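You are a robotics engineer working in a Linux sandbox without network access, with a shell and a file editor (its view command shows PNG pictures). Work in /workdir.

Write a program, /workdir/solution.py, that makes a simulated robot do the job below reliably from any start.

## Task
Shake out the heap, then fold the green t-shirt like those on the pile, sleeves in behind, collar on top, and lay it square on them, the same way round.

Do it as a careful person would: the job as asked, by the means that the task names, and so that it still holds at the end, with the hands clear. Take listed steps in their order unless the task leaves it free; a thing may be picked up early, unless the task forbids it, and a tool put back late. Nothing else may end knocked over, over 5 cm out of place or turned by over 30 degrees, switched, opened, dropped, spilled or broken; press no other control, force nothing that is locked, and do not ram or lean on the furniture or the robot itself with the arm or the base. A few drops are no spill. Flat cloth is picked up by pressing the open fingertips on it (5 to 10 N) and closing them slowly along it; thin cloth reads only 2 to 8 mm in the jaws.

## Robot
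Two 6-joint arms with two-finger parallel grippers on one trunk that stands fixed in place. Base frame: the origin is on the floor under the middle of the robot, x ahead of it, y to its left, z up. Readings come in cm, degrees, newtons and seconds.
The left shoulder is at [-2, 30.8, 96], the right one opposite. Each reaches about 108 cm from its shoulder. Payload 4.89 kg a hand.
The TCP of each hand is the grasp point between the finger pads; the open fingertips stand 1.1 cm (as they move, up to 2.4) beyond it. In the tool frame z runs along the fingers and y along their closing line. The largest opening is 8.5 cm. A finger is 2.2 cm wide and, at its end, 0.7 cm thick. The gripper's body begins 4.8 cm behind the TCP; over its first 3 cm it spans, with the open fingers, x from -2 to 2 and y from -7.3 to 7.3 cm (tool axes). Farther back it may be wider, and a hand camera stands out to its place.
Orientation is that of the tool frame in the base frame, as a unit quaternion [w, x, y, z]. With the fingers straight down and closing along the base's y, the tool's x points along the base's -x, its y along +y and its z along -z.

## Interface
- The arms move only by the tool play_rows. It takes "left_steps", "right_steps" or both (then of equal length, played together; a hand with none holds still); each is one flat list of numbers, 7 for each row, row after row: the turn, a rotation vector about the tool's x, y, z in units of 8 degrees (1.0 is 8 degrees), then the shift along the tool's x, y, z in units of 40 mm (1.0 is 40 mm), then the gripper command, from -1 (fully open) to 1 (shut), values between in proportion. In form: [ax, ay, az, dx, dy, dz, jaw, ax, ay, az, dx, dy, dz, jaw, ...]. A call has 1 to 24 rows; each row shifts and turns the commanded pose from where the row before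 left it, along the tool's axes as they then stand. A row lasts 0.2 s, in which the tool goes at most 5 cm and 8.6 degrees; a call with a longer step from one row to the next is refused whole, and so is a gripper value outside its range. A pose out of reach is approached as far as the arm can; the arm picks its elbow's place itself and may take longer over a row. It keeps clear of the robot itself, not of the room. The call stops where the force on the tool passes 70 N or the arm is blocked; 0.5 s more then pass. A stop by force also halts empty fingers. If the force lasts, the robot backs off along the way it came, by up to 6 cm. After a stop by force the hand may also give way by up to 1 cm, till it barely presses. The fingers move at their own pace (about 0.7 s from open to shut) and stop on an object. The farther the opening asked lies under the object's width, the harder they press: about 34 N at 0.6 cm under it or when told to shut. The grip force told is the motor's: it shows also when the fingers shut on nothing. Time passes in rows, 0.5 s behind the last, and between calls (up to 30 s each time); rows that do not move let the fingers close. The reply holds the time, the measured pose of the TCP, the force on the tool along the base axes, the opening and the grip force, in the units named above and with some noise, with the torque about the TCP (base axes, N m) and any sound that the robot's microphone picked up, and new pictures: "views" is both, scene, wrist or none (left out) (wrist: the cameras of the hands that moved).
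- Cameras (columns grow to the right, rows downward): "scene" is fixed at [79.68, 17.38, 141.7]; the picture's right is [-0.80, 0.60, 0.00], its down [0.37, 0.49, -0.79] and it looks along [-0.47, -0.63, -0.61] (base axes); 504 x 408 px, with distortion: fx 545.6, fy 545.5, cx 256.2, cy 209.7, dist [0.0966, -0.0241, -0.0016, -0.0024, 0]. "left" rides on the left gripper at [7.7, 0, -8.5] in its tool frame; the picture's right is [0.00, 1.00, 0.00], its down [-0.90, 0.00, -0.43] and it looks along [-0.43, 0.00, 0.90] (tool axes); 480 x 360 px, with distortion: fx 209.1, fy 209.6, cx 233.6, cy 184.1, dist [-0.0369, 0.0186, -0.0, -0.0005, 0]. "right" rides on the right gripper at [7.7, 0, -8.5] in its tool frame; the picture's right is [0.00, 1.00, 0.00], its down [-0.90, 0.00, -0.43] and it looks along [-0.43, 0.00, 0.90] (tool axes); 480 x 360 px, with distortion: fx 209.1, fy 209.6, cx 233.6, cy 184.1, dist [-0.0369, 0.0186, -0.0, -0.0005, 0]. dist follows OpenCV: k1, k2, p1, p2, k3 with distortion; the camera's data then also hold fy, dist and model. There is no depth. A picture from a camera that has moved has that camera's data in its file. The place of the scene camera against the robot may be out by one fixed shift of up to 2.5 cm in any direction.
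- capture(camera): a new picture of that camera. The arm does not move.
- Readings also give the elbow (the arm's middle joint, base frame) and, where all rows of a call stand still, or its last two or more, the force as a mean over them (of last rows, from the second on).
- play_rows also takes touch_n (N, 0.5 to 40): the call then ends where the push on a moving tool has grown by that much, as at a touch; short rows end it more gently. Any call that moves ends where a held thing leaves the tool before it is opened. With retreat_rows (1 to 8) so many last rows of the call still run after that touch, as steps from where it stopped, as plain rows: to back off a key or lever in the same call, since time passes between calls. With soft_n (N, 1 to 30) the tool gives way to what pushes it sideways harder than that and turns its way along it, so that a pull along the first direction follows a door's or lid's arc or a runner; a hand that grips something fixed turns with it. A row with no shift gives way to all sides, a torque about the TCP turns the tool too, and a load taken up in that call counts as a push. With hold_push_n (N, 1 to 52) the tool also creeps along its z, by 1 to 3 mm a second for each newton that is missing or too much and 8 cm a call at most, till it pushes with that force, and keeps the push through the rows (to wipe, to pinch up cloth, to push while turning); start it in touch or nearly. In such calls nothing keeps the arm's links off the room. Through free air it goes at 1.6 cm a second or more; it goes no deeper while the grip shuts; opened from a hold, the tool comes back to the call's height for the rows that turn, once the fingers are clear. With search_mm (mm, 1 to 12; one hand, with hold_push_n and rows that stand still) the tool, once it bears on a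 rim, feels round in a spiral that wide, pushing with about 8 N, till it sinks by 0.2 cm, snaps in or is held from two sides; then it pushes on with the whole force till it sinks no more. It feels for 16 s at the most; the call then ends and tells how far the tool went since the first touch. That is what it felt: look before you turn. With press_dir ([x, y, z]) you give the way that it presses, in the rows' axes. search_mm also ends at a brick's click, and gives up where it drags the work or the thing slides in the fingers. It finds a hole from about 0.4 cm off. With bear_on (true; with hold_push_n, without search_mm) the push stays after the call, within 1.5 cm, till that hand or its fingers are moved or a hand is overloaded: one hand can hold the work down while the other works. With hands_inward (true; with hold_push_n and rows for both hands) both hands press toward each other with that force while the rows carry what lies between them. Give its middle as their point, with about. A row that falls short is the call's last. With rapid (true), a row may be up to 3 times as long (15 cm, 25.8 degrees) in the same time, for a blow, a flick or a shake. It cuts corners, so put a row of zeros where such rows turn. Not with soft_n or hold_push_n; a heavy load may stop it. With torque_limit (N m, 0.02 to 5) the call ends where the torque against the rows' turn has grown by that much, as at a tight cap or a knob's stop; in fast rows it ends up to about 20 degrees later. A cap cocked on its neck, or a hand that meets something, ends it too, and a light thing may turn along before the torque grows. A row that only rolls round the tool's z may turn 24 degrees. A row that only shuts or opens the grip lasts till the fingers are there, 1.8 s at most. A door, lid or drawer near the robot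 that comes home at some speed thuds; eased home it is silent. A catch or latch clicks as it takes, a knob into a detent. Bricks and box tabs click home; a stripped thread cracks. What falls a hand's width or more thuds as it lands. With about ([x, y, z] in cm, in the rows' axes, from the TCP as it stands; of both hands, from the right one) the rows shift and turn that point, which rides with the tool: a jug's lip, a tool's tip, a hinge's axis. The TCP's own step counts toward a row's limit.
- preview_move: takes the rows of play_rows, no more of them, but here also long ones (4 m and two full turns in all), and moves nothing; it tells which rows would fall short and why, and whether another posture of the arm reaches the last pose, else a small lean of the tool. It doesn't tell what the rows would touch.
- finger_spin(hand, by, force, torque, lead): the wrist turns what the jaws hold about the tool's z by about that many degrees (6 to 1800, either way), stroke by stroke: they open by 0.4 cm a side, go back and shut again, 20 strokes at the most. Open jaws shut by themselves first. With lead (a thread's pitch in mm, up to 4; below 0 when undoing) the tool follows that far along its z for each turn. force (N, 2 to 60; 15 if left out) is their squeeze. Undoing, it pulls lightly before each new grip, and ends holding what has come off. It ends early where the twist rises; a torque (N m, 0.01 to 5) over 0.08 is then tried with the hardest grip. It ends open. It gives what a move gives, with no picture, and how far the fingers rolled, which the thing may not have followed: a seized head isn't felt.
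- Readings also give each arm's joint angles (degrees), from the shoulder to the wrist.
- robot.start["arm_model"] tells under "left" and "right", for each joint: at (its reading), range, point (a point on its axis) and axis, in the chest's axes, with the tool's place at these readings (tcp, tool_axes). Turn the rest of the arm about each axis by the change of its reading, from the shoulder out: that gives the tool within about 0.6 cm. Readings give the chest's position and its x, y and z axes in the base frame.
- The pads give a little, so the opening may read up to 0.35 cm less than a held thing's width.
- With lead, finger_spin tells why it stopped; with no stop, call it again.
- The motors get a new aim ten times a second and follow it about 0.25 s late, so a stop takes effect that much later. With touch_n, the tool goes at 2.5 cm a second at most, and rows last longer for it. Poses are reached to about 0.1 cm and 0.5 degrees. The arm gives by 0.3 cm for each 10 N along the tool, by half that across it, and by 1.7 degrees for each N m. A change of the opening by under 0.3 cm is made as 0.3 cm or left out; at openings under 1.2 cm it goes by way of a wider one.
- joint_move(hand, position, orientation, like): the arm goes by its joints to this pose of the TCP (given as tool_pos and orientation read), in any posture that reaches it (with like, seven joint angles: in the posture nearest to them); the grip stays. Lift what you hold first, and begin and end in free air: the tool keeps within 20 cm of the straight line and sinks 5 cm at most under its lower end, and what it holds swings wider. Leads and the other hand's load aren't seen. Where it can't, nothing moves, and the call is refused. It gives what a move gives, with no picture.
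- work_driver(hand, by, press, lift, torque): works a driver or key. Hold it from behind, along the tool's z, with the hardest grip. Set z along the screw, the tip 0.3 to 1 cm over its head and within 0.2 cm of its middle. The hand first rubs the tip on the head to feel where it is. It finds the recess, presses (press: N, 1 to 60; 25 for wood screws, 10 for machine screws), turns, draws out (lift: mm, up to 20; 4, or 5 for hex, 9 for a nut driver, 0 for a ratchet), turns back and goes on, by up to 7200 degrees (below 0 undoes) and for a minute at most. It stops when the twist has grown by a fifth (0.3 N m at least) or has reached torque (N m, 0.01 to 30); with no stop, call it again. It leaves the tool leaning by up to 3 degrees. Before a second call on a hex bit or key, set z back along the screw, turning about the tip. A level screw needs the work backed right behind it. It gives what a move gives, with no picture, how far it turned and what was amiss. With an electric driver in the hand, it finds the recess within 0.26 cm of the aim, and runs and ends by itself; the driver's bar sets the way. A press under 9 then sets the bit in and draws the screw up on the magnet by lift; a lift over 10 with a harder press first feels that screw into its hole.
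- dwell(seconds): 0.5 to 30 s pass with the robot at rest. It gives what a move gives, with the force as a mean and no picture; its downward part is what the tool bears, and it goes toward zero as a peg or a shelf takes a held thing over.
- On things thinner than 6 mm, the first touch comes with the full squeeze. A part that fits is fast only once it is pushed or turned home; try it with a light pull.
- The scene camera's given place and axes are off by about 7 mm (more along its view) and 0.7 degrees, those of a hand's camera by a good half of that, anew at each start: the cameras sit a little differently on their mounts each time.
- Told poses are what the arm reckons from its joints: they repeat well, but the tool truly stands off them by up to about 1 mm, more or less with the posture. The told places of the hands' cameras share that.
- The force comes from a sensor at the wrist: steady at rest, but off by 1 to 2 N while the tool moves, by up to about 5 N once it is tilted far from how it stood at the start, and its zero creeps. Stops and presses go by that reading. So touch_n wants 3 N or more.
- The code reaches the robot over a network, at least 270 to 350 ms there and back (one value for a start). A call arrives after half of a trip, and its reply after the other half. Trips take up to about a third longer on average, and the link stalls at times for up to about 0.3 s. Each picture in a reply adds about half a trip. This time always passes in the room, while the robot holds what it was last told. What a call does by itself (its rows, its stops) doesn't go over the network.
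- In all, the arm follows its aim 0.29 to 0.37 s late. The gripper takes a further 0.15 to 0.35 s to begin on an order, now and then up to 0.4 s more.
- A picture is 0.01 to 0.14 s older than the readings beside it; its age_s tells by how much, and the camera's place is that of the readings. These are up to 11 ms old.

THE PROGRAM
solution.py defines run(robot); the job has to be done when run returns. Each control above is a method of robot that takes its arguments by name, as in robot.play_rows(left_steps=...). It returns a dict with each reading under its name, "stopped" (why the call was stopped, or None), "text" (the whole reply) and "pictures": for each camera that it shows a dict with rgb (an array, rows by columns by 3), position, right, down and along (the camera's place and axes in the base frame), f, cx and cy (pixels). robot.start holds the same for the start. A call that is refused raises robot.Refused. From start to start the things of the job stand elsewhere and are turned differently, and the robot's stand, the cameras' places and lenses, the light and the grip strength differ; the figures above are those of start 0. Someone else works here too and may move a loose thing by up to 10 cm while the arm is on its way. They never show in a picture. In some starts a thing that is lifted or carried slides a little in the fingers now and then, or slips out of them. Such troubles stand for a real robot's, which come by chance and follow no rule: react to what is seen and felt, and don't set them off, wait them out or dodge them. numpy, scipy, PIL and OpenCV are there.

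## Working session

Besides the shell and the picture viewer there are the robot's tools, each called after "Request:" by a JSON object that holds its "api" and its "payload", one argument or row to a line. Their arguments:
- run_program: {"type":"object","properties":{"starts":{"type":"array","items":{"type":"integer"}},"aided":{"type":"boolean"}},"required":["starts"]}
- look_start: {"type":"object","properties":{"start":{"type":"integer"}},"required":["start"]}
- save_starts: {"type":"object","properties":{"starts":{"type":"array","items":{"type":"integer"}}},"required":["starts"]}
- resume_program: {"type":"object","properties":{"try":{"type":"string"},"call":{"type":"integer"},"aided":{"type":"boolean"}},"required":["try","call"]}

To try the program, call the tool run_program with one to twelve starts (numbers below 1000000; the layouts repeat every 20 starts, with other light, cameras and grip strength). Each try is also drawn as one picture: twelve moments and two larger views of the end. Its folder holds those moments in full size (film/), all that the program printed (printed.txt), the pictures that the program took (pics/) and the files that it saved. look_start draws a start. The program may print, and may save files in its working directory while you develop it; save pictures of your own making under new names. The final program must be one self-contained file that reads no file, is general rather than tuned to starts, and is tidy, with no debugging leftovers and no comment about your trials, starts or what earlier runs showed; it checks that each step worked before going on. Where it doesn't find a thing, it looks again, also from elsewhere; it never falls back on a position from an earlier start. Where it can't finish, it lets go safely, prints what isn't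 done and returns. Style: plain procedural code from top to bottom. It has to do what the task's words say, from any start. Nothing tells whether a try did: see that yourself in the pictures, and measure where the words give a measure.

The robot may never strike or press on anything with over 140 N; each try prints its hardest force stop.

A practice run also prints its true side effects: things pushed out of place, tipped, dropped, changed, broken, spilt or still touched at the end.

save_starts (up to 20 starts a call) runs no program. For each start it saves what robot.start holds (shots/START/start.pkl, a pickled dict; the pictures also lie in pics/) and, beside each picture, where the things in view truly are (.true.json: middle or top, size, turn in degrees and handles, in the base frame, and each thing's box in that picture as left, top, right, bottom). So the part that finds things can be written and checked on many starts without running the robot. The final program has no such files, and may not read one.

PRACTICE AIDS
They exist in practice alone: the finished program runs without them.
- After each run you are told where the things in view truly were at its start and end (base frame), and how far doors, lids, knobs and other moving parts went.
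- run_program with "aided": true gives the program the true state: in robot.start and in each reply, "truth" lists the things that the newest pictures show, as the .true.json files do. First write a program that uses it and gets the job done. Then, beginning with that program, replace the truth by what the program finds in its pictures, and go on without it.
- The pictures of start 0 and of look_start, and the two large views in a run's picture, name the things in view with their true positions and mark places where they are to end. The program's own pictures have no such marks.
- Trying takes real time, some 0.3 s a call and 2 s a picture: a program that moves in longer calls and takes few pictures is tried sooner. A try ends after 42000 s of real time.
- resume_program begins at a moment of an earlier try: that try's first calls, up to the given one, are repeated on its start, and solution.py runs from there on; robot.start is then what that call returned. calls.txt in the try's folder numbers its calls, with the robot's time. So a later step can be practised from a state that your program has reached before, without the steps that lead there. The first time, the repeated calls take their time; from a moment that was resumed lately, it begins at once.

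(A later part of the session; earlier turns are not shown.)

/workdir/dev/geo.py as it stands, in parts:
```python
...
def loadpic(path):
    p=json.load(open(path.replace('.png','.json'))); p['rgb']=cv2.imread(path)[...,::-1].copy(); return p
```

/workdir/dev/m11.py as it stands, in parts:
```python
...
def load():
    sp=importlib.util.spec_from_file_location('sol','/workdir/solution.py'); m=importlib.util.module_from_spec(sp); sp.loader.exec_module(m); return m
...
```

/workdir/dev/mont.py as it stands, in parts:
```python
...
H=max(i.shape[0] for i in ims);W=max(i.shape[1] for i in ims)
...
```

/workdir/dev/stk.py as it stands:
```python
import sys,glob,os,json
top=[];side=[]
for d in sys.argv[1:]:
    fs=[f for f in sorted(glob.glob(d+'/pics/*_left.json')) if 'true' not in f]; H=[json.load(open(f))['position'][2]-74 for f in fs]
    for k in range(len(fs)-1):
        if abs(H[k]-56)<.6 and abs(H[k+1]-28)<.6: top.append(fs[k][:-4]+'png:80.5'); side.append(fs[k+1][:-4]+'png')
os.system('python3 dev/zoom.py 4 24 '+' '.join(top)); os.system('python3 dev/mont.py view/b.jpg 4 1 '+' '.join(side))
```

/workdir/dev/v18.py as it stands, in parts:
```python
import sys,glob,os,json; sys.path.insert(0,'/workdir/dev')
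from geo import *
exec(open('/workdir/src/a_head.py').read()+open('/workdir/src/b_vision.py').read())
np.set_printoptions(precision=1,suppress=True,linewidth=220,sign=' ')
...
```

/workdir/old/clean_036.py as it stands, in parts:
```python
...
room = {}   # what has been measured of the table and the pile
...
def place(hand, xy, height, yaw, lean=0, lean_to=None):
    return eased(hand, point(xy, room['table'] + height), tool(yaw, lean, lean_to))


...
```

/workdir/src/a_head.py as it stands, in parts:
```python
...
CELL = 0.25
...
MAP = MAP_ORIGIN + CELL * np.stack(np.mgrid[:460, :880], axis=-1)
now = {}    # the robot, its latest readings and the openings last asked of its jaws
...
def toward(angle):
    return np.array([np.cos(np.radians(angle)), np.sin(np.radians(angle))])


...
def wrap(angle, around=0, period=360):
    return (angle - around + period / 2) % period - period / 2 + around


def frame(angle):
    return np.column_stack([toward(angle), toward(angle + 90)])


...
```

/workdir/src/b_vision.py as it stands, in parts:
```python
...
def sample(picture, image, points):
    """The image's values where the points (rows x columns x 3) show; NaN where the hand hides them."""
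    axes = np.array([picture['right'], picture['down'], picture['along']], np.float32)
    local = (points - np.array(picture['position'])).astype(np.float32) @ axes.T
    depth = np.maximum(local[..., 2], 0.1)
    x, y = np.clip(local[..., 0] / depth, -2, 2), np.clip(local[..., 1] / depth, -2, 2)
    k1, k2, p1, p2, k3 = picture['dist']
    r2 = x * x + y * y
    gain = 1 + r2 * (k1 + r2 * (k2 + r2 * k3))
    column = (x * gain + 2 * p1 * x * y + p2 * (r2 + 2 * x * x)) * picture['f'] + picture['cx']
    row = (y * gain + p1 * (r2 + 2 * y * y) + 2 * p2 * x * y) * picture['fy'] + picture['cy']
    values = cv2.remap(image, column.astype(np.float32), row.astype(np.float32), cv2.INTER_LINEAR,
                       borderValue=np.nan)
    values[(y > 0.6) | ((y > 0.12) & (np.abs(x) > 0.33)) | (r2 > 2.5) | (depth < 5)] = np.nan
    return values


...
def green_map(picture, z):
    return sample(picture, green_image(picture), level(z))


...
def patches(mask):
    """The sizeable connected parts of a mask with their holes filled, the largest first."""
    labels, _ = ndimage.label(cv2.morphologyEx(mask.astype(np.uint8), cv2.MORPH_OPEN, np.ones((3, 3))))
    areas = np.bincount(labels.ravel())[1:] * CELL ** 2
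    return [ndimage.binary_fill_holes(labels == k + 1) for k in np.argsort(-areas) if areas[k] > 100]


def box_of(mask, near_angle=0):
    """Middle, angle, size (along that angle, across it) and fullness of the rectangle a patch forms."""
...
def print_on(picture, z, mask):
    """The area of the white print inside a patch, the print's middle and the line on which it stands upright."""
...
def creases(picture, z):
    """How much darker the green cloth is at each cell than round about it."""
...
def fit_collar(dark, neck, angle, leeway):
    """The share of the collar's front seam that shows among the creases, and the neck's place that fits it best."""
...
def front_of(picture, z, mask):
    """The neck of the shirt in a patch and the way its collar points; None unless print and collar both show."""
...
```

View /workdir/view/a.jpg

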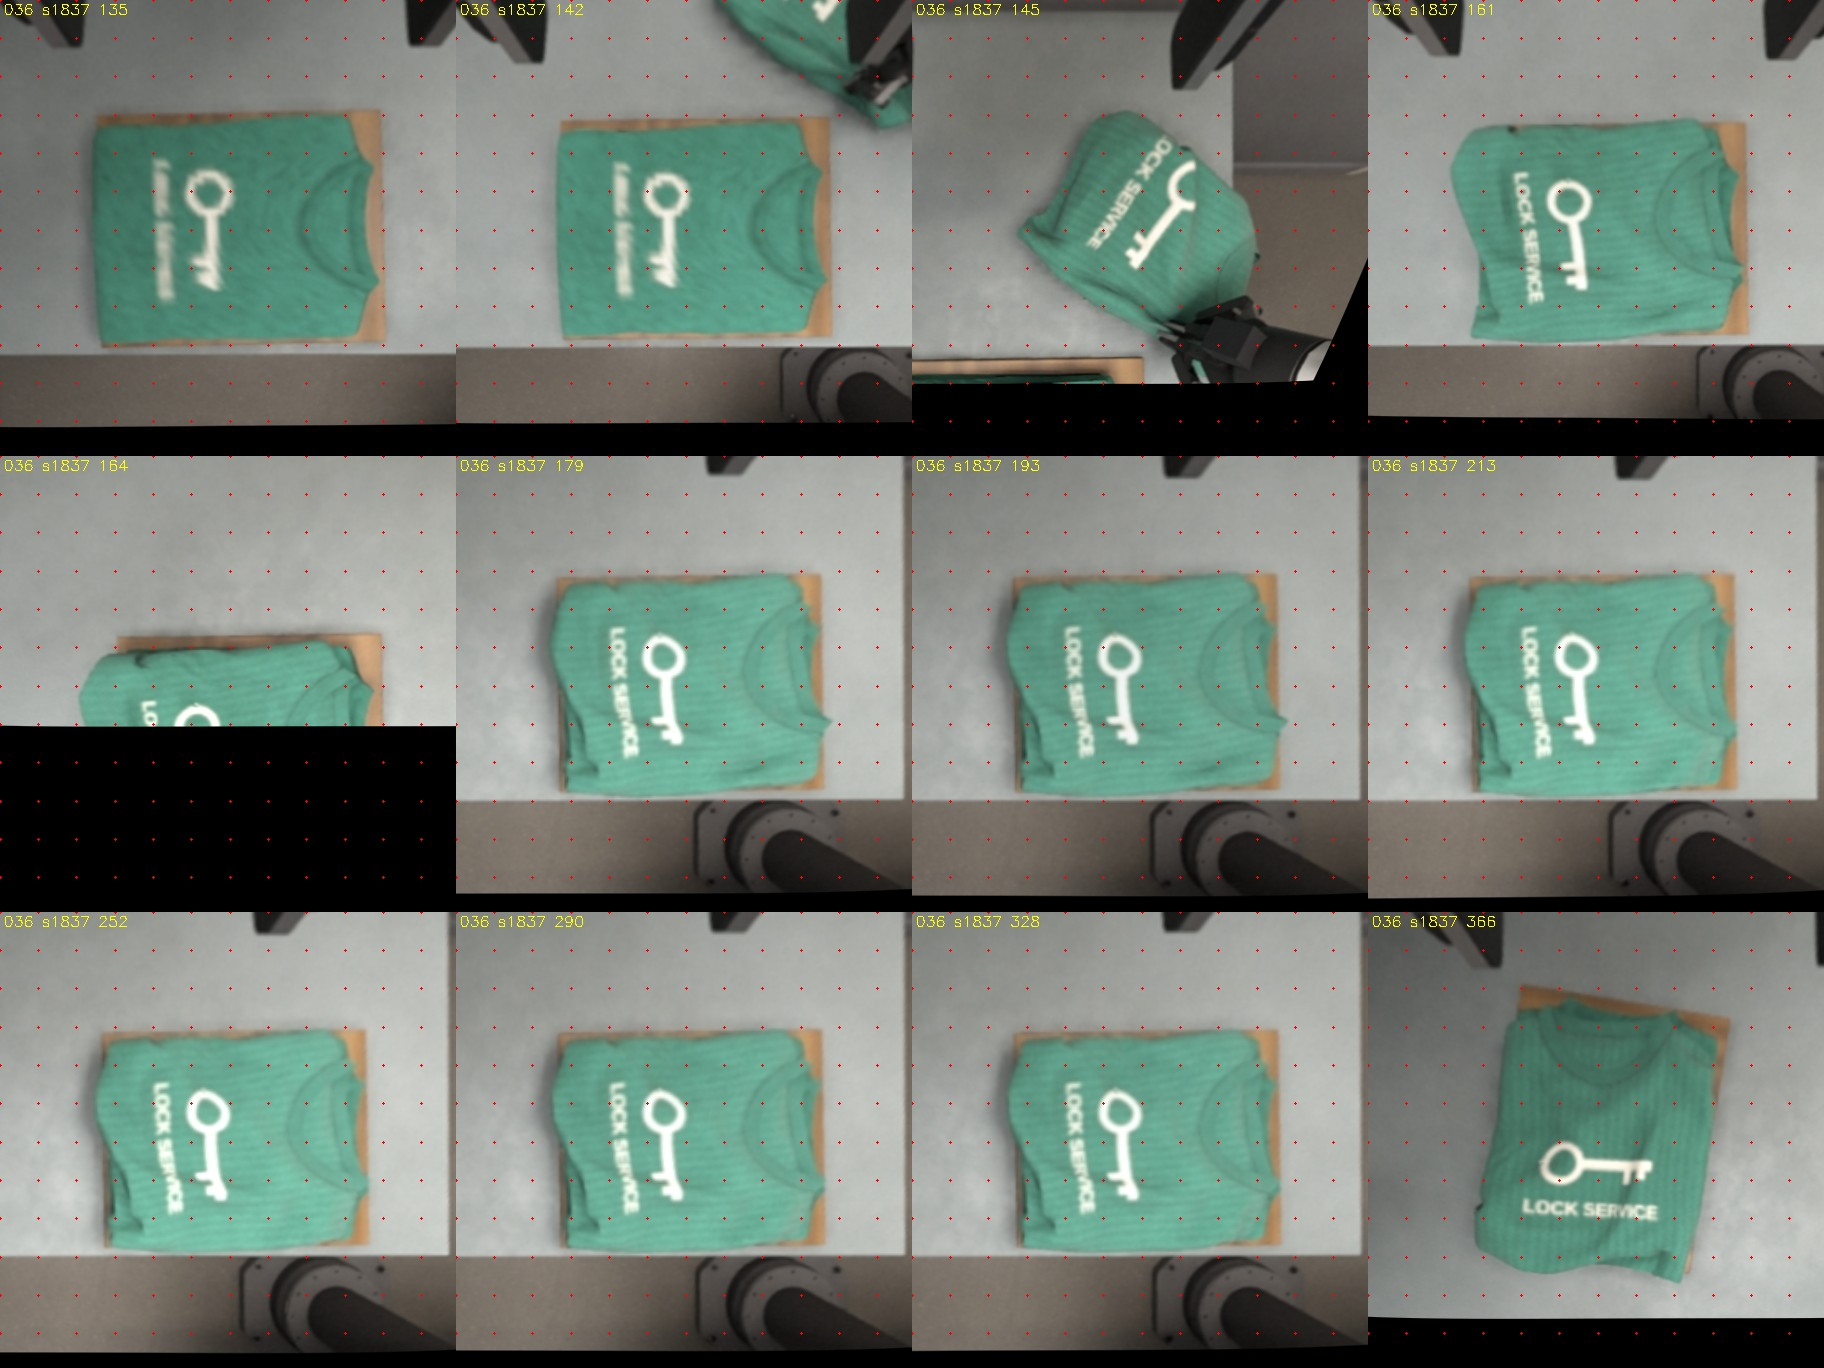

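```bash
cd /workdir && grep -H '^   neck\|^ASIDE' runs/033_*/log.txt runs/034_*/log.txt runs/025_*/log.txt | sed 's/.log.txt//;s/runs.//' | cut -c1-140; cat > dev/v22.py <<'E'
import sys,glob,os,json; sys.path.insert(0,'/workdir/dev')
from geo import *
exec(open('/workdir/src/a_head.py').read()+open('/workdir/src/b_vision.py').read())
np.set_printoptions(precision=2,suppress=True,linewidth=220,sign=' ')
for d in sys.argv[1:]:
    fs=[f for f in sorted(glob.glob(d+'/pics/*_left.json')) if 'true' not in f]; H=[json.load(open(f))['position'][2]-74 for f in fs]
    for k in [k for k in range(3,len(fs)) if abs(H[k]-56)<.6]:
        p=loadpic(fs[k][:-4]+'png'); o=np.array(p['position']); c=(o+np.array(p['along'])*(75-o[2])/p['along'][2])[:2]+(15,0); z=80.6
        m=min(patches(green_map(p,z-1)>.5),key=lambda m:np.linalg.norm(MAP[m].mean(0)-c))
        if m.sum()*CELL**2>1200: continue
        area,mid,up=print_on(p,z,m)
        if not area: continue
        up=wrap(up,-90,180); dk=creases(p,z); f=front_of(p,z,m); b=box_of(m,-90)
        s,n=fit_collar(dk,b['middle']+17*toward(b['angle']),b['angle'],3.5)
        print('%-14s'%d[5:],k,'area %.0f'%area,'print-box %.1f'%(up-b['angle']),'share',now['share'][0],'| by box',s,(n-mid)@frame(up),'turn',f and round(wrap(f[1]-b['angle']),1))
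E
python3 dev/v22.py runs/037_* runs/036_* runs/034_* runs/027_*; python3 dev/stk.py runs/034_* runs/033_start14[3579]7 runs/033_start1417 runs/033_start15*
```

```text
033_start1400:   neck [-0.08 -0.16] turn 0.15 out [-0.03 -0.63] [ 1.12 -0.03] rough 11.69
033_start1411:   neck [-0.08 -0.63] turn -2.23 out [ 0.48 -1.08] [1.74 0.61] rough 0.88
033_start1416:   neck [-0.16 -0.86] turn -3.01 out [ 0.01 -1.11] [1.75 1.3 ] rough 0.0
033_start1423:   neck [ 0.74 -1.35] turn -4.47 out [-1.1  -0.61] [1.92 1.43] rough 4.31
033_start1457:ASIDE -8.88 26.89 26.76
033_start1457:   neck [ 0.62 -1.5 ] turn -10.02 out [0.45 0.45] [3.08 0.63] rough 3.31
033_start1497:ASIDE -12.86 23.94 27.16
034_start1577:ASIDE 2.49 30.82 26.91
034_start1577:   neck [-1.19  0.75] turn 1.49 out [-1.94 -0.98] [1.08 1.52] rough 0.0
034_start1597:ASIDE 1.06 30.25 27.97
034_start1597:   neck [ 1.27 -0.44] turn 1.82 out [0.12 0.51] [2.14 0.83] rough 24.19
034_start1617:ASIDE 2.19 30.47 28.28
034_start1617:   neck [ 0.12 -0.76] turn 0.17 out [-1.09 -0.55] [1.89 1.76] rough 0.25
034_start1637:ASIDE 1.76 30.37 28.8
034_start1637:   neck [ 0.36 -0.28] turn -3.26 out [0.22 0.55] [1.67 1.19] rough 0.0
025_start704:   neck [ 0.63 -0.29] turn -2.87 out [-0.18  0.29] [1.61 1.11] rough 0.0
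025_start720:   neck [0.06 0.17] turn 0.94 out [-0.32 -0.18] [0.8  0.74] rough 0.88
025_start789:   neck [-0.65  0.19] turn 0.72 out [ 0.55 -0.64] [ 0.5  -0.27] rough 1.38
025_start816:   neck [ 0.26 -0.81] turn -1.11 out [-2.07 -0.57] [1.43 0.8 ] rough 0.38
025_start816:   neck [ 0.64 -1.36] turn -4.01 out [-0.23 -0.65] [1.92 1.09] rough 0.06
025_start846:   neck [-0.26 -0.23] turn -1.0 out [ 0.13 -1.12] [1.34 0.18] rough 0.12
025_start885:   neck [-0.29  0.78] turn 1.66 out [ 0.04 -0.14] [1.22 1.35] rough 7.25
025_start911:   neck [ 0.11 -0.03] turn -1.07 out [-0.08 -0.91] [1.11 1.54] rough 3.88
025_start922:   neck [-0.28 -0.41] turn -1.06 out [ 0.25 -0.12] [0.96 1.26] rough 0.0
037_start1146  38 area 50 print-box 0.3 share 1.0 | by box 1.0 [21.56 -0.72] turn -0.0
037_start1238  38 area 43 print-box -1.0 share 0.75 | by box 0.7 [21.73 -0.18] turn -0.3
037_start1271  37 area 34 print-box -8.8 share 0.7 | by box 0.725 [ 21.55   2.16] turn None
037_start1400  38 area 54 print-box -1.7 share 1.0 | by box 1.0 [ 21.71   0.17] turn -0.8
037_start1700  38 area 47 print-box -5.7 share 0.975 | by box 0.975 [ 21.87   1.11] turn -3.4
037_start1724  37 area 45 print-box -2.2 share 1.0 | by box 0.975 [21.55 -0.69] turn -2.5
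037_start1747  37 area 41 print-box 17.7 share 0.525 | by box 0.95 [20.12 -6.6 ] turn None
037_start1772  38 area 50 print-box -4.7 share 0.975 | by box 0.975 [ 21.68   0.95] turn -2.7
037_start1863  38 area 51 print-box -7.1 share 0.925 | by box 0.95 [ 21.67   1.07] turn -4.8
037_start1913  38 area 50 print-box -0.2 share 1.0 | by box 1.0 [21.65 -0.51] turn -0.3
037_start1925  37 area 53 print-box 0.8 share 1.0 | by box 1.0 [21.64 -0.52] turn 0.5
037_start885   38 area 50 print-box -6.2 share 1.0 | by box 0.975 [ 21.73   0.98] turn -4.2
036_start1700  14 area 49 print-box -3.1 share 0.925 | by box 0.875 [21.38 -0.69] turn -3.4
036_start1724  14 area 44 print-box -2.8 share 1.0 | by box 0.975 [21.12 -0.62] turn -3.2
036_start1747  13 area 48 print-box 3.7 share 0.975 | by box 0.975 [21.55 -1.09] turn 2.7
036_start1772  14 area 52 print-box -0.1 share 0.975 | by box 0.95 [21.8  -1.25] turn -1.1
036_start1794  14 area 46 print-box -2.0 share 1.0 | by box 1.0 [21.75 -0.44] turn -2.0
036_start1815  14 area 55 print-box -3.6 share 0.95 | by box 0.95 [21.41 -0.23] turn -3.2
036_start1837  14 area 54 print-box 6.3 share 1.0 | by box 1.0 [21.43 -0.8 ] turn 6.0
036_start1859  14 area 52 print-box -3.3 share 1.0 | by box 1.0 [21.57 -0.07] turn -2.7
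036_start1863  14 area 52 print-box -7.2 share 0.8 | by box 0.8 [ 21.86   1.08] turn -4.9
036_start1897  14 area 52 print-box -0.7 share 1.0 | by box 0.95 [21.2  -1.56] turn -2.1
036_start1913  14 area 51 print-box -1.0 share 1.0 | by box 1.0 [21.34 -0.73] turn -1.3
036_start1925  13 area 51 print-box -1.6 share 1.0 | by box 1.0 [ 21.51   0.16] turn -1.0
034_start1577  15 area 51 print-box -2.8 share 1.0 | by box 1.0 [ 21.5    0.61] turn -1.2
034_start1597  15 area 58 print-box -0.7 share 0.9 | by box 0.95 [ 21.68   1.4 ] turn 1.6
034_start1617  15 area 60 print-box -0.3 share 1.0 | by box 1.0 [21.62 -0.15] turn 0.1
034_start1637  17 area 61 print-box -3.8 share 0.975 | by box 0.975 [ 21.65   0.68] turn -2.5
027_start1103  34 area 55 print-box -4.3 share 0.975 | by box 0.95 [21.84 -0.59] turn -4.3
027_start1125  13 area 48 print-box -1.8 share 0.975 | by box 0.95 [21.62 -0.65] turn -2.2
027_start1146  14 area 50 print-box -2.8 share 1.0 | by box 1.0 [21.58 -0.54] turn -2.8
027_start1169  14 area 49 print-box -3.3 share 0.975 | by box 1.0 [21.41 -0.17] turn -3.0
027_start1190  13 area 62 print-box -2.2 share 0.9 | by box 0.9 [ 21.76   0.27] turn -1.2
027_start1216  13 area 46 print-box -3.0 share 1.0 | by box 1.0 [21.23 -0.37] turn -3.0
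027_start1238  14 area 45 print-box -2.5 share 0.975 | by box 0.975 [ 21.51   0.04] turn -1.5
027_start1253  14 area 49 print-box -2.8 share 1.0 | by box 0.975 [21.2  -0.18] turn -2.2
027_start1271  13 area 36 print-box -0.9 share 0.875 | by box 0.85 [ 21.32   0.12] turn -0.2
027_start1282  13 area 42 print-box -2.1 share 1.0 | by box 1.0 [21.39 -0.33] turn -1.7
027_start1308  13 area 57 print-box -1.4 share 1.0 | by box 1.0 [21.45 -1.2 ] turn -2.1
027_start1321  13 area 48 print-box 0.4 share 0.975 | by box 1.0 [21.63 -0.  ] turn 1.1
```

View /workdir/view/a.jpg

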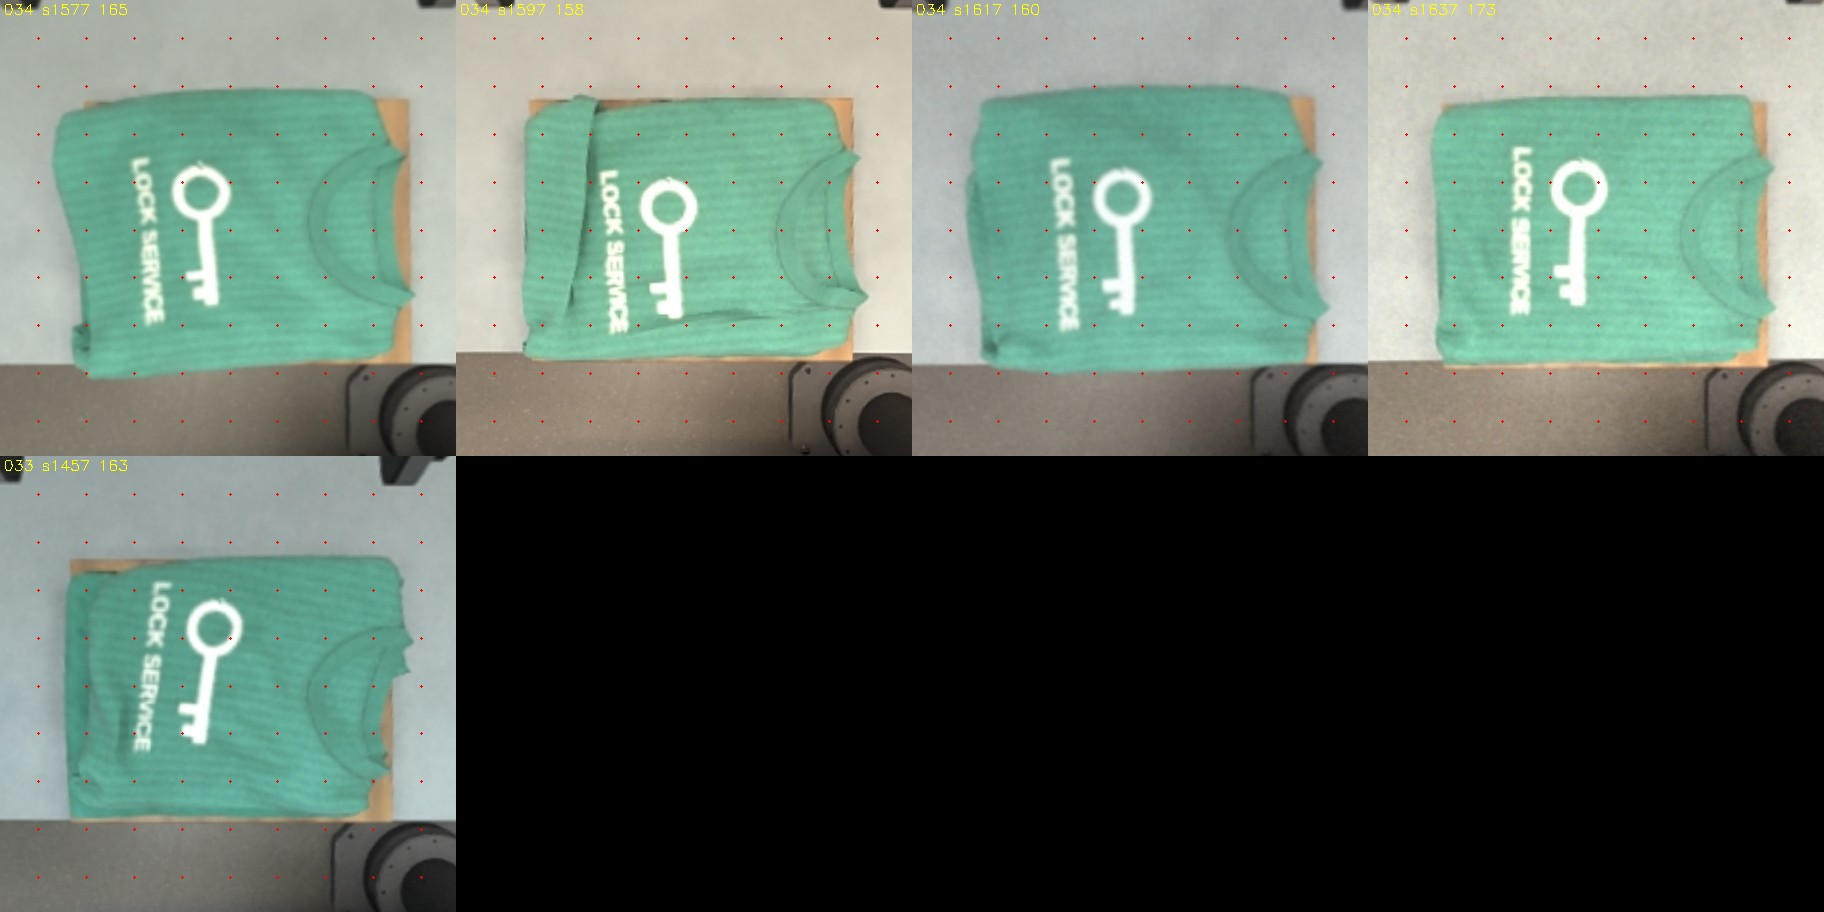

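```bash
cd /workdir && grep -H '^STACK None' runs/0*/log.txt | sed 's/np.float..//g' | cut -c1-110; cat > dev/v23.py <<'E'
import sys,re,ast,numpy as np
np.set_printoptions(precision=1,suppress=True,linewidth=220,sign=' ',floatmode='fixed')
R=[]
for d in sys.argv[1:]:
    try: L=open(d+'/log.txt').read().replace('np.float64','').split('\n')
    except: continue
    for i,l in enumerate(L):
        if l.startswith('cross hang'):
          try:
            hands=lambda s:[np.array(ast.literal_eval(x)) for x in re.findall(r'\| [lr] (\[.*?\])',s)]
            p=max(k for k in range(i) if L[k].startswith('pinched')); f=max(k for k in range(i) if L[k].startswith('   T front')); h=min(k for k in range(i,i+12) if L[k].startswith('HALF'))
            own=lambda s:np.array(ast.literal_eval(s.split('own ')[1].split(' neck')[0]))
            lp,rp=hands(L[p]); o=own(L[f]); lens=np.array([-x[0] for x in ast.literal_eval(re.findall(r'\[.*?\]',L[h])[0])])
            lh,rh=hands(l); oh=own(L[i+1]) if 'own' in L[i+1] else np.full((4,3),np.nan)
            k=int(d.split('start')[1]); R.append((np.hypot(rp[0]-6,rp[1]+42),'%-14s lay %2d'%(d[5:],k%20),'R',rp,'hemd',np.array([np.linalg.norm((o[0]-rp)[:2]),np.linalg.norm((o[1]-lp)[:2])]),'hang',np.array([np.linalg.norm(oh[0]-rh),np.linalg.norm(oh[1]-lh)]),'L',lens[[0,2,4]],'skew %.1f'%(lens[0]-lens[4]),re.findall(r'gap ([\d.]+)',L[p]),[x[:60] for x in L[i:h] if 'short' in x]))
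          except Exception as e: pass
for r in sorted(R,key=lambda r:r[0]): print('%.0f'%r[0],*r[1:])
E
python3 dev/v23.py runs/016_* runs/020_* runs/023_* runs/025_* runs/033_* runs/034_* runs/037_*
```

```text
runs/016_start26/log.txt:STACK None ((0.75), (0.275), (49.275745)) ([52.1, 43.3, 77.8], -89.0)
runs/016_start29/log.txt:STACK None ((0.675), (0.425), (62.878426)) ([53.8, 40.2, 77.8], -89.0)
runs/016_start36/log.txt:STACK None ((0.775), (0.425), (47.47041)) ([55.9, 44.8, 77.8], -89.0)
runs/037_start1271/log.txt:STACK None ((0.7), (0.25), (33.571198)) ([48.5, 52.6, 77.8], -89.0)
runs/037_start1747/log.txt:STACK None ((0.5), (0.375), (41.374863)) ([52.8, 41.8, 77.8], -89.0)
52 025_start885   lay  5 R [37.1 -0.2 76.8] hemd [ 31.7  32.4] hang [ 33.5  33.7] L [ 34.4  34.2  34.2] skew 0.3 ['0.37', '0.28'] []
53 037_start885   lay  5 R [37.6 -0.0 76.6] hemd [ 32.2  32.5] hang [ 32.8  32.9] L [ 34.3  34.8  35.0] skew -0.7 ['0.31', '0.4'] []
53 037_start1772  lay 12 R [ 37.7   0.1  76.8] hemd [ 32.3  31.8] hang [ 32.9  32.3] L [ 34.1  34.3  34.5] skew -0.4 ['0.35', '0.47'] []
53 016_start32    lay 12 R [ 37.9   0.1  76.7] hemd [ 32.1  31.2] hang [ 32.9  32.3] L [ 34.4  34.7  34.1] skew 0.3 ['0.33', '0.33'] []
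53 025_start885   lay  5 R [ 37.9   0.2  76.6] hemd [ 32.6  32.3] hang [ 33.0  32.8] L [ 33.3  33.8  33.9] skew -0.6 ['0.37', '0.37'] []
53 033_start1400  lay  0 R [ 37.8   0.6  76.8] hemd [ 33.4  32.7] hang [ 33.9  32.4] L [ 33.9  33.9  33.5] skew 0.4 ['0.39', '0.51'] []
53 020_start3005  lay  5 R [ 37.9   0.8  76.8] hemd [ 32.4  32.8] hang [ 33.6  33.8] L [ 34.8  34.6  34.1] skew 0.7 ['0.35', '0.4'] []
53 023_start585   lay  5 R [ 38.8   0.2  76.9] hemd [ 32.5  31.4] hang [ 33.1  32.4] L [ 33.8  34.6  34.9] skew -1.1 ['0.33', '0.39'] []
54 037_start1925  lay  5 R [ 39.0   0.2  76.7] hemd [ 32.2  33.0] hang [ 32.2  32.8] L [ 33.8  34.6  34.2] skew -0.4 ['0.31', '0.41'] []
54 037_start1700  lay  0 R [ 38.4   0.7  76.8] hemd [ 32.5  31.8] hang [ 32.0  32.6] L [ 34.1  34.7  34.3] skew -0.2 ['0.44', '0.44'] []
54 016_start20    lay  0 R [39.6 -0.1 76.8] hemd [ 32.2  32.5] hang [ 34.2  33.7] L [ 34.2  34.8  34.8] skew -0.6 ['0.35', '0.72'] []
54 023_start420   lay  0 R [ 39.0   0.7  76.7] hemd [ 33.3  32.8] hang [ 32.8  33.1] L [ 33.8  33.8  33.6] skew 0.1 ['0.41', '0.49'] []
54 037_start1400  lay  0 R [ 39.7   0.1  76.8] hemd [ 32.4  32.0] hang [ 33.7  33.0] L [ 33.6  33.9  33.2] skew 0.4 ['0.35', '0.35'] []
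55 025_start720   lay  0 R [ 40.2   0.6  76.8] hemd [ 32.4  32.5] hang [ 32.8  32.5] L [ 33.5  33.9  33.8] skew -0.3 ['0.36', '0.36'] []
56 037_start1238  lay 18 R [ 39.4   2.9  76.8] hemd [ 32.7  32.3] hang [ 32.7  31.9] L [ 33.8  34.6  34.5] skew -0.6 ['0.32', '0.39'] []
56 037_start1913  lay 13 R [43.7 -0.7 76.9] hemd [ 31.5  32.2] hang [ 32.7  33.1] L [ 33.8  34.5  34.7] skew -0.9 ['0.4', '0.48'] []
56 016_start29    lay  9 R [ 34.0   6.6  76.7] hemd [ 32.3  32.7] hang [ 32.9  32.3] L [ 34.6  35.2  34.4] skew 0.3 ['0.36', '0.36'] []
56 016_start33    lay 13 R [43.5 -0.0 76.7] hemd [ 31.7  32.8] hang [ 33.2  33.2] L [ 34.1  33.9  33.4] skew 0.7 ['0.36', '0.36'] []
56 020_start7018  lay 18 R [ 39.9   3.2  76.9] hemd [ 32.8  33.1] hang [ 34.3  33.9] L [ 33.4  33.7  33.0] skew 0.4 ['0.37', '0.37'] []
57 023_start473   lay 13 R [ 43.3   1.0  76.7] hemd [ 33.1  33.0] hang [ 33.4  33.1] L [ 34.3  33.6  32.8] skew 1.5 ['0.44', '0.36'] []
58 025_start773   lay 13 R [ 44.6   0.6  76.7] hemd [ 32.1  32.9] hang [ 33.9  33.8] L [ 33.2  33.4  32.9] skew 0.4 ['0.41', '0.41'] []
58 016_start34    lay 14 R [ 35.4   7.5  76.8] hemd [ 32.3  31.8] hang [ 32.4  32.3] L [ 34.6  34.7  34.2] skew 0.4 ['0.36', '0.49'] []
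58 023_start473   lay 13 R [ 44.3   1.1  77.0] hemd [ 33.3  32.7] hang [ 34.5  33.1] L [ 33.7  33.7  33.7] skew -0.1 ['0.36', '0.39'] []
59 037_start1724  lay  4 R [ 38.3   7.7  76.8] hemd [ 32.1  31.7] hang [ 33.1  32.4] L [ 34.5  34.4  33.7] skew 0.7 ['0.36', '0.4'] []
59 023_start489   lay  9 R [ 36.9   8.7  76.8] hemd [ 32.1  32.7] hang [ 34.2  33.1] L [ 34.2  34.4  34.4] skew -0.2 ['0.36', '0.53'] []
60 023_start404   lay  4 R [ 38.1   8.2  76.7] hemd [ 32.7  32.4] hang [ 34.2  33.7] L [ 33.5  33.4  33.0] skew 0.5 ['0.36', '0.4'] []
60 020_start2004  lay  4 R [ 38.6   8.1  76.8] hemd [ 33.3  32.5] hang [ 33.2  33.6] L [ 32.9  33.4  32.9] skew -0.0 ['0.4', '0.55'] []
60 020_start10009 lay  9 R [ 37.2   9.0  76.8] hemd [ 33.3  32.7] hang [ 33.5  33.4] L [ 33.1  33.4  33.3] skew -0.2 ['0.36', '0.4'] []
60 025_start704   lay  4 R [ 39.3   7.7  76.7] hemd [ 31.4  32.6] hang [ 33.8  33.8] L [ 34.1  33.9  33.3] skew 0.9 ['0.32', '0.36'] []
60 025_start789   lay  9 R [ 38.1   8.8  76.8] hemd [ 32.5  33.4] hang [ 33.9  33.9] L [ 33.2  33.9  33.0] skew 0.1 ['0.43', '0.49'] []
60 025_start789   lay  9 R [ 39.0   8.3  76.8] hemd [ 33.2  33.6] hang [ 34.7  34.1] L [ 32.3  32.9  32.2] skew 0.1 ['0.36', '0.36'] []
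64 025_start922   lay  2 R [ 38.1  13.0  76.8] hemd [ 32.4  33.3] hang [ 33.9  33.6] L [ 33.2  32.8  32.4] skew 0.8 ['0.4', '0.36'] []
64 020_start1002  lay  2 R [ 38.0  13.3  76.8] hemd [ 33.1  32.7] hang [ 34.9  33.6] L [ 33.1  32.7  31.8] skew 1.3 ['0.38', '0.48'] []
64 016_start21    lay  1 R [ 38.1  13.2  76.9] hemd [ 31.5  32.9] hang [ 33.2  33.7] L [ 34.1  34.0  34.6] skew -0.5 ['0.28', '0.36'] []
64 023_start622   lay  2 R [ 39.1  13.2  76.9] hemd [ 32.5  32.9] hang [ 33.0  33.8] L [ 32.6  33.3  33.2] skew -0.6 ['0.36', '0.43'] []
67 016_start39    lay 19 R [ 35.6  18.4  76.8] hemd [ 32.2  31.7] hang [ 33.4  32.5] L [ 34.5  34.6  33.4] skew 1.1 ['0.36', '0.6'] []
67 037_start1747  lay  7 R [ 38.4  17.2  77.0] hemd [ 31.8  32.0] hang [ 33.1  32.1] L [ 34.6  34.7  34.3] skew 0.4 ['0.41', '0.35'] []
68 037_start1146  lay  6 R [ 38.6  18.1  76.8] hemd [ 32.8  32.0] hang [ 32.8  33.9] L [ 33.1  33.0  32.9] skew 0.2 ['0.32', '0.36'] []
69 020_start6015  lay 15 R [ 37.9  18.7  76.7] hemd [ 32.7  33.2] hang [ 33.9  33.4] L [ 33.4  33.6  33.1] skew 0.3 ['0.36', '0.36'] []
69 020_start9006  lay  6 R [ 38.7  18.8  76.9] hemd [ 34.1  29.5] hang [ 34.9  33.7] L [ 32.4  33.1  32.9] skew -0.4 ['0.41', '0.68'] []
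69 023_start516   lay 16 R [ 41.7  17.1  76.7] hemd [ 29.4  15.5] hang [ 34.2  32.1] L [ 34.2  33.6  33.3] skew 0.9 ['0.4', '0.36'] []
69 016_start26    lay  6 R [ 39.8  18.7  76.9] hemd [ 32.4  31.8] hang [ 33.3  32.2] L [ 34.0  35.1  34.3] skew -0.3 ['0.35', '0.57'] []
70 020_start4007  lay  7 R [ 39.2  19.1  76.7] hemd [ 33.1  33.2] hang [ 34.0  34.1] L [ 33.1  33.3  33.0] skew 0.1 ['0.4', '0.4'] []
70 025_start846   lay  6 R [ 41.2  18.3  76.9] hemd [ 32.4  33.3] hang [ 34.1  33.0] L [ 33.5  33.5  33.6] skew -0.1 ['0.36', '0.6'] []
70 025_start816   lay 16 R [ 42.4  17.7  76.8] hemd [ 32.3  32.2] hang [ 33.5  32.9] L [ 33.7  34.0  33.4] skew 0.4 ['0.37', '0.33'] []
71 025_start816   lay 16 R [ 44.0  17.5  76.8] hemd [ 31.0  32.3] hang [ 33.1  31.9] L [ 34.4  34.4  34.0] skew 0.4 ['0.33', '0.41'] []
71 016_start36    lay 16 R [ 42.4  18.5  76.8] hemd [ 33.2  32.5] hang [ 34.2  33.7] L [ 33.8  33.1  33.2] skew 0.6 ['0.36', '0.36'] []
71 020_start11016 lay 16 R [ 43.2  19.0  76.8] hemd [ 33.3  33.1] hang [ 33.9  33.7] L [ 34.0  33.7  33.1] skew 0.9 ['0.41', '0.53'] []
72 033_start1416  lay 16 R [ 44.4  18.8  76.8] hemd [ 33.0  32.6] hang [ 33.0  32.5] L [ 34.2  34.2  33.4] skew 0.8 ['0.36', '0.36'] []
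73 016_start28    lay  8 R [ 38.7  22.8  76.7] hemd [ 31.4  32.6] hang [ 34.1  32.8] L [ 34.1  33.9  33.3] skew 0.8 ['0.36', '0.4'] []
73 023_start570   lay 10 R [ 39.1  22.7  76.7] hemd [ 29.6  31.5] hang [ 32.6  33.2] L [ 33.4  33.7  34.0] skew -0.6 ['0.31', '0.35'] []
73 020_start5010  lay 10 R [ 39.1  23.0  77.0] hemd [ 33.5  32.7] hang [ 34.0  34.0] L [ 33.4  33.3  32.7] skew 0.7 ['0.35', '0.4'] []
75 033_start1411  lay 11 R [ 34.8  27.6  76.8] hemd [ 33.3  28.4] hang [ 33.7  33.3] L [ 33.4  33.3  32.4] skew 0.9 ['0.41', '0.55'] []
75 020_start12011 lay 11 R [ 35.2  27.6  76.7] hemd [ 32.3  32.5] hang [ 33.5  32.1] L [ 34.5  34.8  33.3] skew 1.2 ['0.32', '0.37'] []
76 025_start911   lay 11 R [ 35.2  28.1  76.8] hemd [ 33.5  31.7] hang [ 34.1  32.9] L [ 33.4  33.6  32.9] skew 0.5 ['0.41', '0.53'] []
77 037_start1271  lay 11 R [ 37.4  27.9  76.9] hemd [ 32.3  31.9] hang [ 32.9  32.4] L [ 34.4  34.6  34.2] skew 0.2 ['0.42', '0.3'] []
77 023_start611   lay 11 R [ 36.4  28.3  76.9] hemd [ 32.9  32.7] hang [ 34.5  33.3] L [ 34.2  34.0  32.4] skew 1.8 ['0.37', '0.3'] []
77 023_start611   lay 11 R [ 38.0  27.9  76.8] hemd [ 32.5  32.1] hang [ 33.8  31.6] L [ 34.1  33.4  32.8] skew 1.3 ['0.37', '0.44'] []
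77 016_start31    lay 11 R [ 37.8  28.2  76.9] hemd [ 32.7  32.1] hang [ 32.9  33.0] L [ 34.6  35.1  34.7] skew -0.1 ['0.38', '0.38'] []
77 025_start911   lay 11 R [ 36.5  29.1  76.9] hemd [ 33.9  23.0] hang [ 34.9  32.2] L [ 35.3  34.4  32.9] skew 2.4 ['0.32', '0.36'] []
81 033_start1423  lay  3 R [ 37.1  33.3  76.8] hemd [ 32.0  31.6] hang [ 33.7  32.4] L [ 35.5  34.3  32.9] skew 2.6 ['0.24', '0.44'] []
82 033_start1403  lay  3 R [ 38.0  33.6  76.7] hemd [ 32.5  33.0] hang [ 34.2  33.4] L [ 32.2  32.7  32.9] skew -0.7 ['0.36', '0.43'] []
82 037_start1863  lay  3 R [ 38.7  33.5  76.8] hemd [ 32.8  31.7] hang [ 34.3  32.6] L [ 35.3  34.2  32.7] skew 2.6 ['0.28', '0.48'] []
82 020_start8003  lay  3 R [ 40.0  33.0  76.8] hemd [ 33.6  32.5] hang [ 34.4  32.3] L [ 32.6  33.3  32.9] skew -0.3 ['0.32', '0.47'] []
82 023_start443   lay  3 R [ 40.9  32.7  76.7] hemd [ 31.6  31.3] hang [ 33.6  31.9] L [ 35.5  35.1  33.9] skew 1.5 ['0.28', '0.45'] []
84 034_start1657  lay 17 R [ 36.5  36.2  76.7] hemd [ 17.4  14.6] hang [ 34.5  30.0] L [ 35.1  33.6  33.6] skew 1.5 ['0.4', '0.4'] []
84 033_start1417  lay 17 R [ 37.3  36.3  76.9] hemd [ 18.5  13.5] hang [ 33.6  31.1] L [ 34.3  33.9  34.6] skew -0.3 ['0.4', '0.45'] []
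84 033_start1517  lay 17 R [ 36.0  36.9  76.6] hemd [ 18.5  16.1] hang [ 33.8  30.9] L [ 34.5  32.6  33.7] skew 0.7 ['0.32', '0.35'] []
85 033_start1477  lay 17 R [ 37.6  36.7  76.8] hemd [ 20.9  17.2] hang [ 34.3  32.8] L [ 33.8  33.5  33.2] skew 0.7 ['0.36', '0.4'] []
85 033_start1457  lay 17 R [ 37.2  37.0  76.8] hemd [ 20.5  15.2] hang [ 35.1  32.5] L [ 32.9  32.6  32.3] skew 0.6 ['0.36', '0.31'] []
85 033_start1497  lay 17 R [ 38.8  36.5  76.8] hemd [ 19.4  17.8] hang [ 34.5  32.4] L [ 33.6  32.4  32.9] skew 0.6 ['0.36', '0.48'] []
85 033_start1537  lay 17 R [ 38.6  36.6  76.8] hemd [ 19.1  17.3] hang [ 34.2  32.0] L [ 33.4  33.3  33.3] skew 0.1 ['0.39', '0.35'] []
85 033_start1437  lay 17 R [ 38.7  36.7  76.8] hemd [ 17.4  15.5] hang [ 33.7  30.9] L [ 35.1  35.5  34.6] skew 0.4 ['0.41', '0.48'] []
86 034_start1597  lay 17 R [ 38.4  37.1  76.6] hemd [ 20.4  17.6] hang [ 33.2  31.1] L [ 34.8  34.6  34.9] skew -0.2 ['0.36', '0.49'] []
86 034_start1637  lay 17 R [ 40.4  37.2  76.8] hemd [ 17.9  18.2] hang [ 33.9  32.2] L [ 34.0  33.7  33.8] skew 0.2 ['0.34', '0.42'] []
87 034_start1577  lay 17 R [ 40.4  37.4  76.7] hemd [ 20.9  18.6] hang [ 34.8  31.9] L [ 34.0  32.6  33.1] skew 0.9 ['0.32', '0.53'] []
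87 034_start1617  lay 17 R [ 40.6  37.5  76.7] hemd [ 17.6  19.7] hang [ 32.6  31.3] L [ 35.0  32.5  34.0] skew 1.0 ['0.32', '0.4'] []
```

```bash
cd /workdir && python3 - <<'E'
exec(open('old/clean_036.py').read())
room.update(table=74,walls=np.array([103,150.]))
now['reading']={'right_tool_pos':[40,0,90],'right_orientation':[0,0,1,0],'left_tool_pos':[60,40,100],'left_orientation':[0,0,1,0]}
np.set_printoptions(precision=2,suppress=True)
for y in (0,8,18,23,28,33,37):
    print(y,'pinchR',place('right',(38,y),2,180)[1][:,2],'layR',place('right',(76,max(y+2,19)-2),3.2,175)[1][:,2],'layL',place('left',(34,max(y+2,19)+2),3.2,355,25,-90)[1][:,2])
for x,y in ((42,30),(38,41),(38,47),(70,30),(66,41),(66,47)):
    print((x,y),[place('right',(x,y),h,90,15,90)[1][:,2] for h in (9,31,58)])
E
```

```text
0 pinchR [ 0.  0. -1.] layR [ 0.05  0.05 -1.  ] layL [-0.14 -0.42 -0.9 ]
8 pinchR [ 0.  0. -1.] layR [ 0.05  0.05 -1.  ] layL [-0.14 -0.42 -0.9 ]
18 pinchR [ 0.  0. -1.] layR [ 0.1   0.   -0.99] layL [-0.14 -0.37 -0.92]
23 pinchR [ 0.  0. -1.] layR [ 0.16  0.16 -0.98] layL [-0.19 -0.42 -0.89]
28 pinchR [ 0.  0. -1.] layR [ 0.31  0.25 -0.92] layL [-0.19 -0.42 -0.89]
33 pinchR [ 0.  0. -1.] layR [ 0.44  0.39 -0.81] layL [-0.14 -0.47 -0.87]
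37 pinchR [ 0.  0. -1.] layR [ 0.54  0.62 -0.57] layL [-0.09 -0.47 -0.88]
(42, 30) [array([ 0.  ,  0.26, -0.97]), array([ 0.  ,  0.26, -0.97]), array([ 0.15,  0.45, -0.88])]
(38, 41) [array([ 0.  ,  0.26, -0.97]), array([ 0.  ,  0.26, -0.97]), array([ 0.14,  0.67, -0.73])]
(38, 47) [array([ 0.  ,  0.26, -0.97]), array([ 0.05,  0.41, -0.91]), array([ 0.21,  0.8 , -0.56])]
(70, 30) [array([ 0.1 ,  0.31, -0.95]), array([ 0.19,  0.45, -0.87]), array([ 0.54,  0.7 , -0.48])]
(66, 41) [array([ 0.28,  0.5 , -0.82]), array([ 0.36,  0.62, -0.7 ]), array([ 0.56,  0.82, -0.08])]
(66, 47) [array([ 0.41,  0.72, -0.56]), array([ 0.5 ,  0.81, -0.32]), array([ 0.54,  0.84, -0.11])]
```

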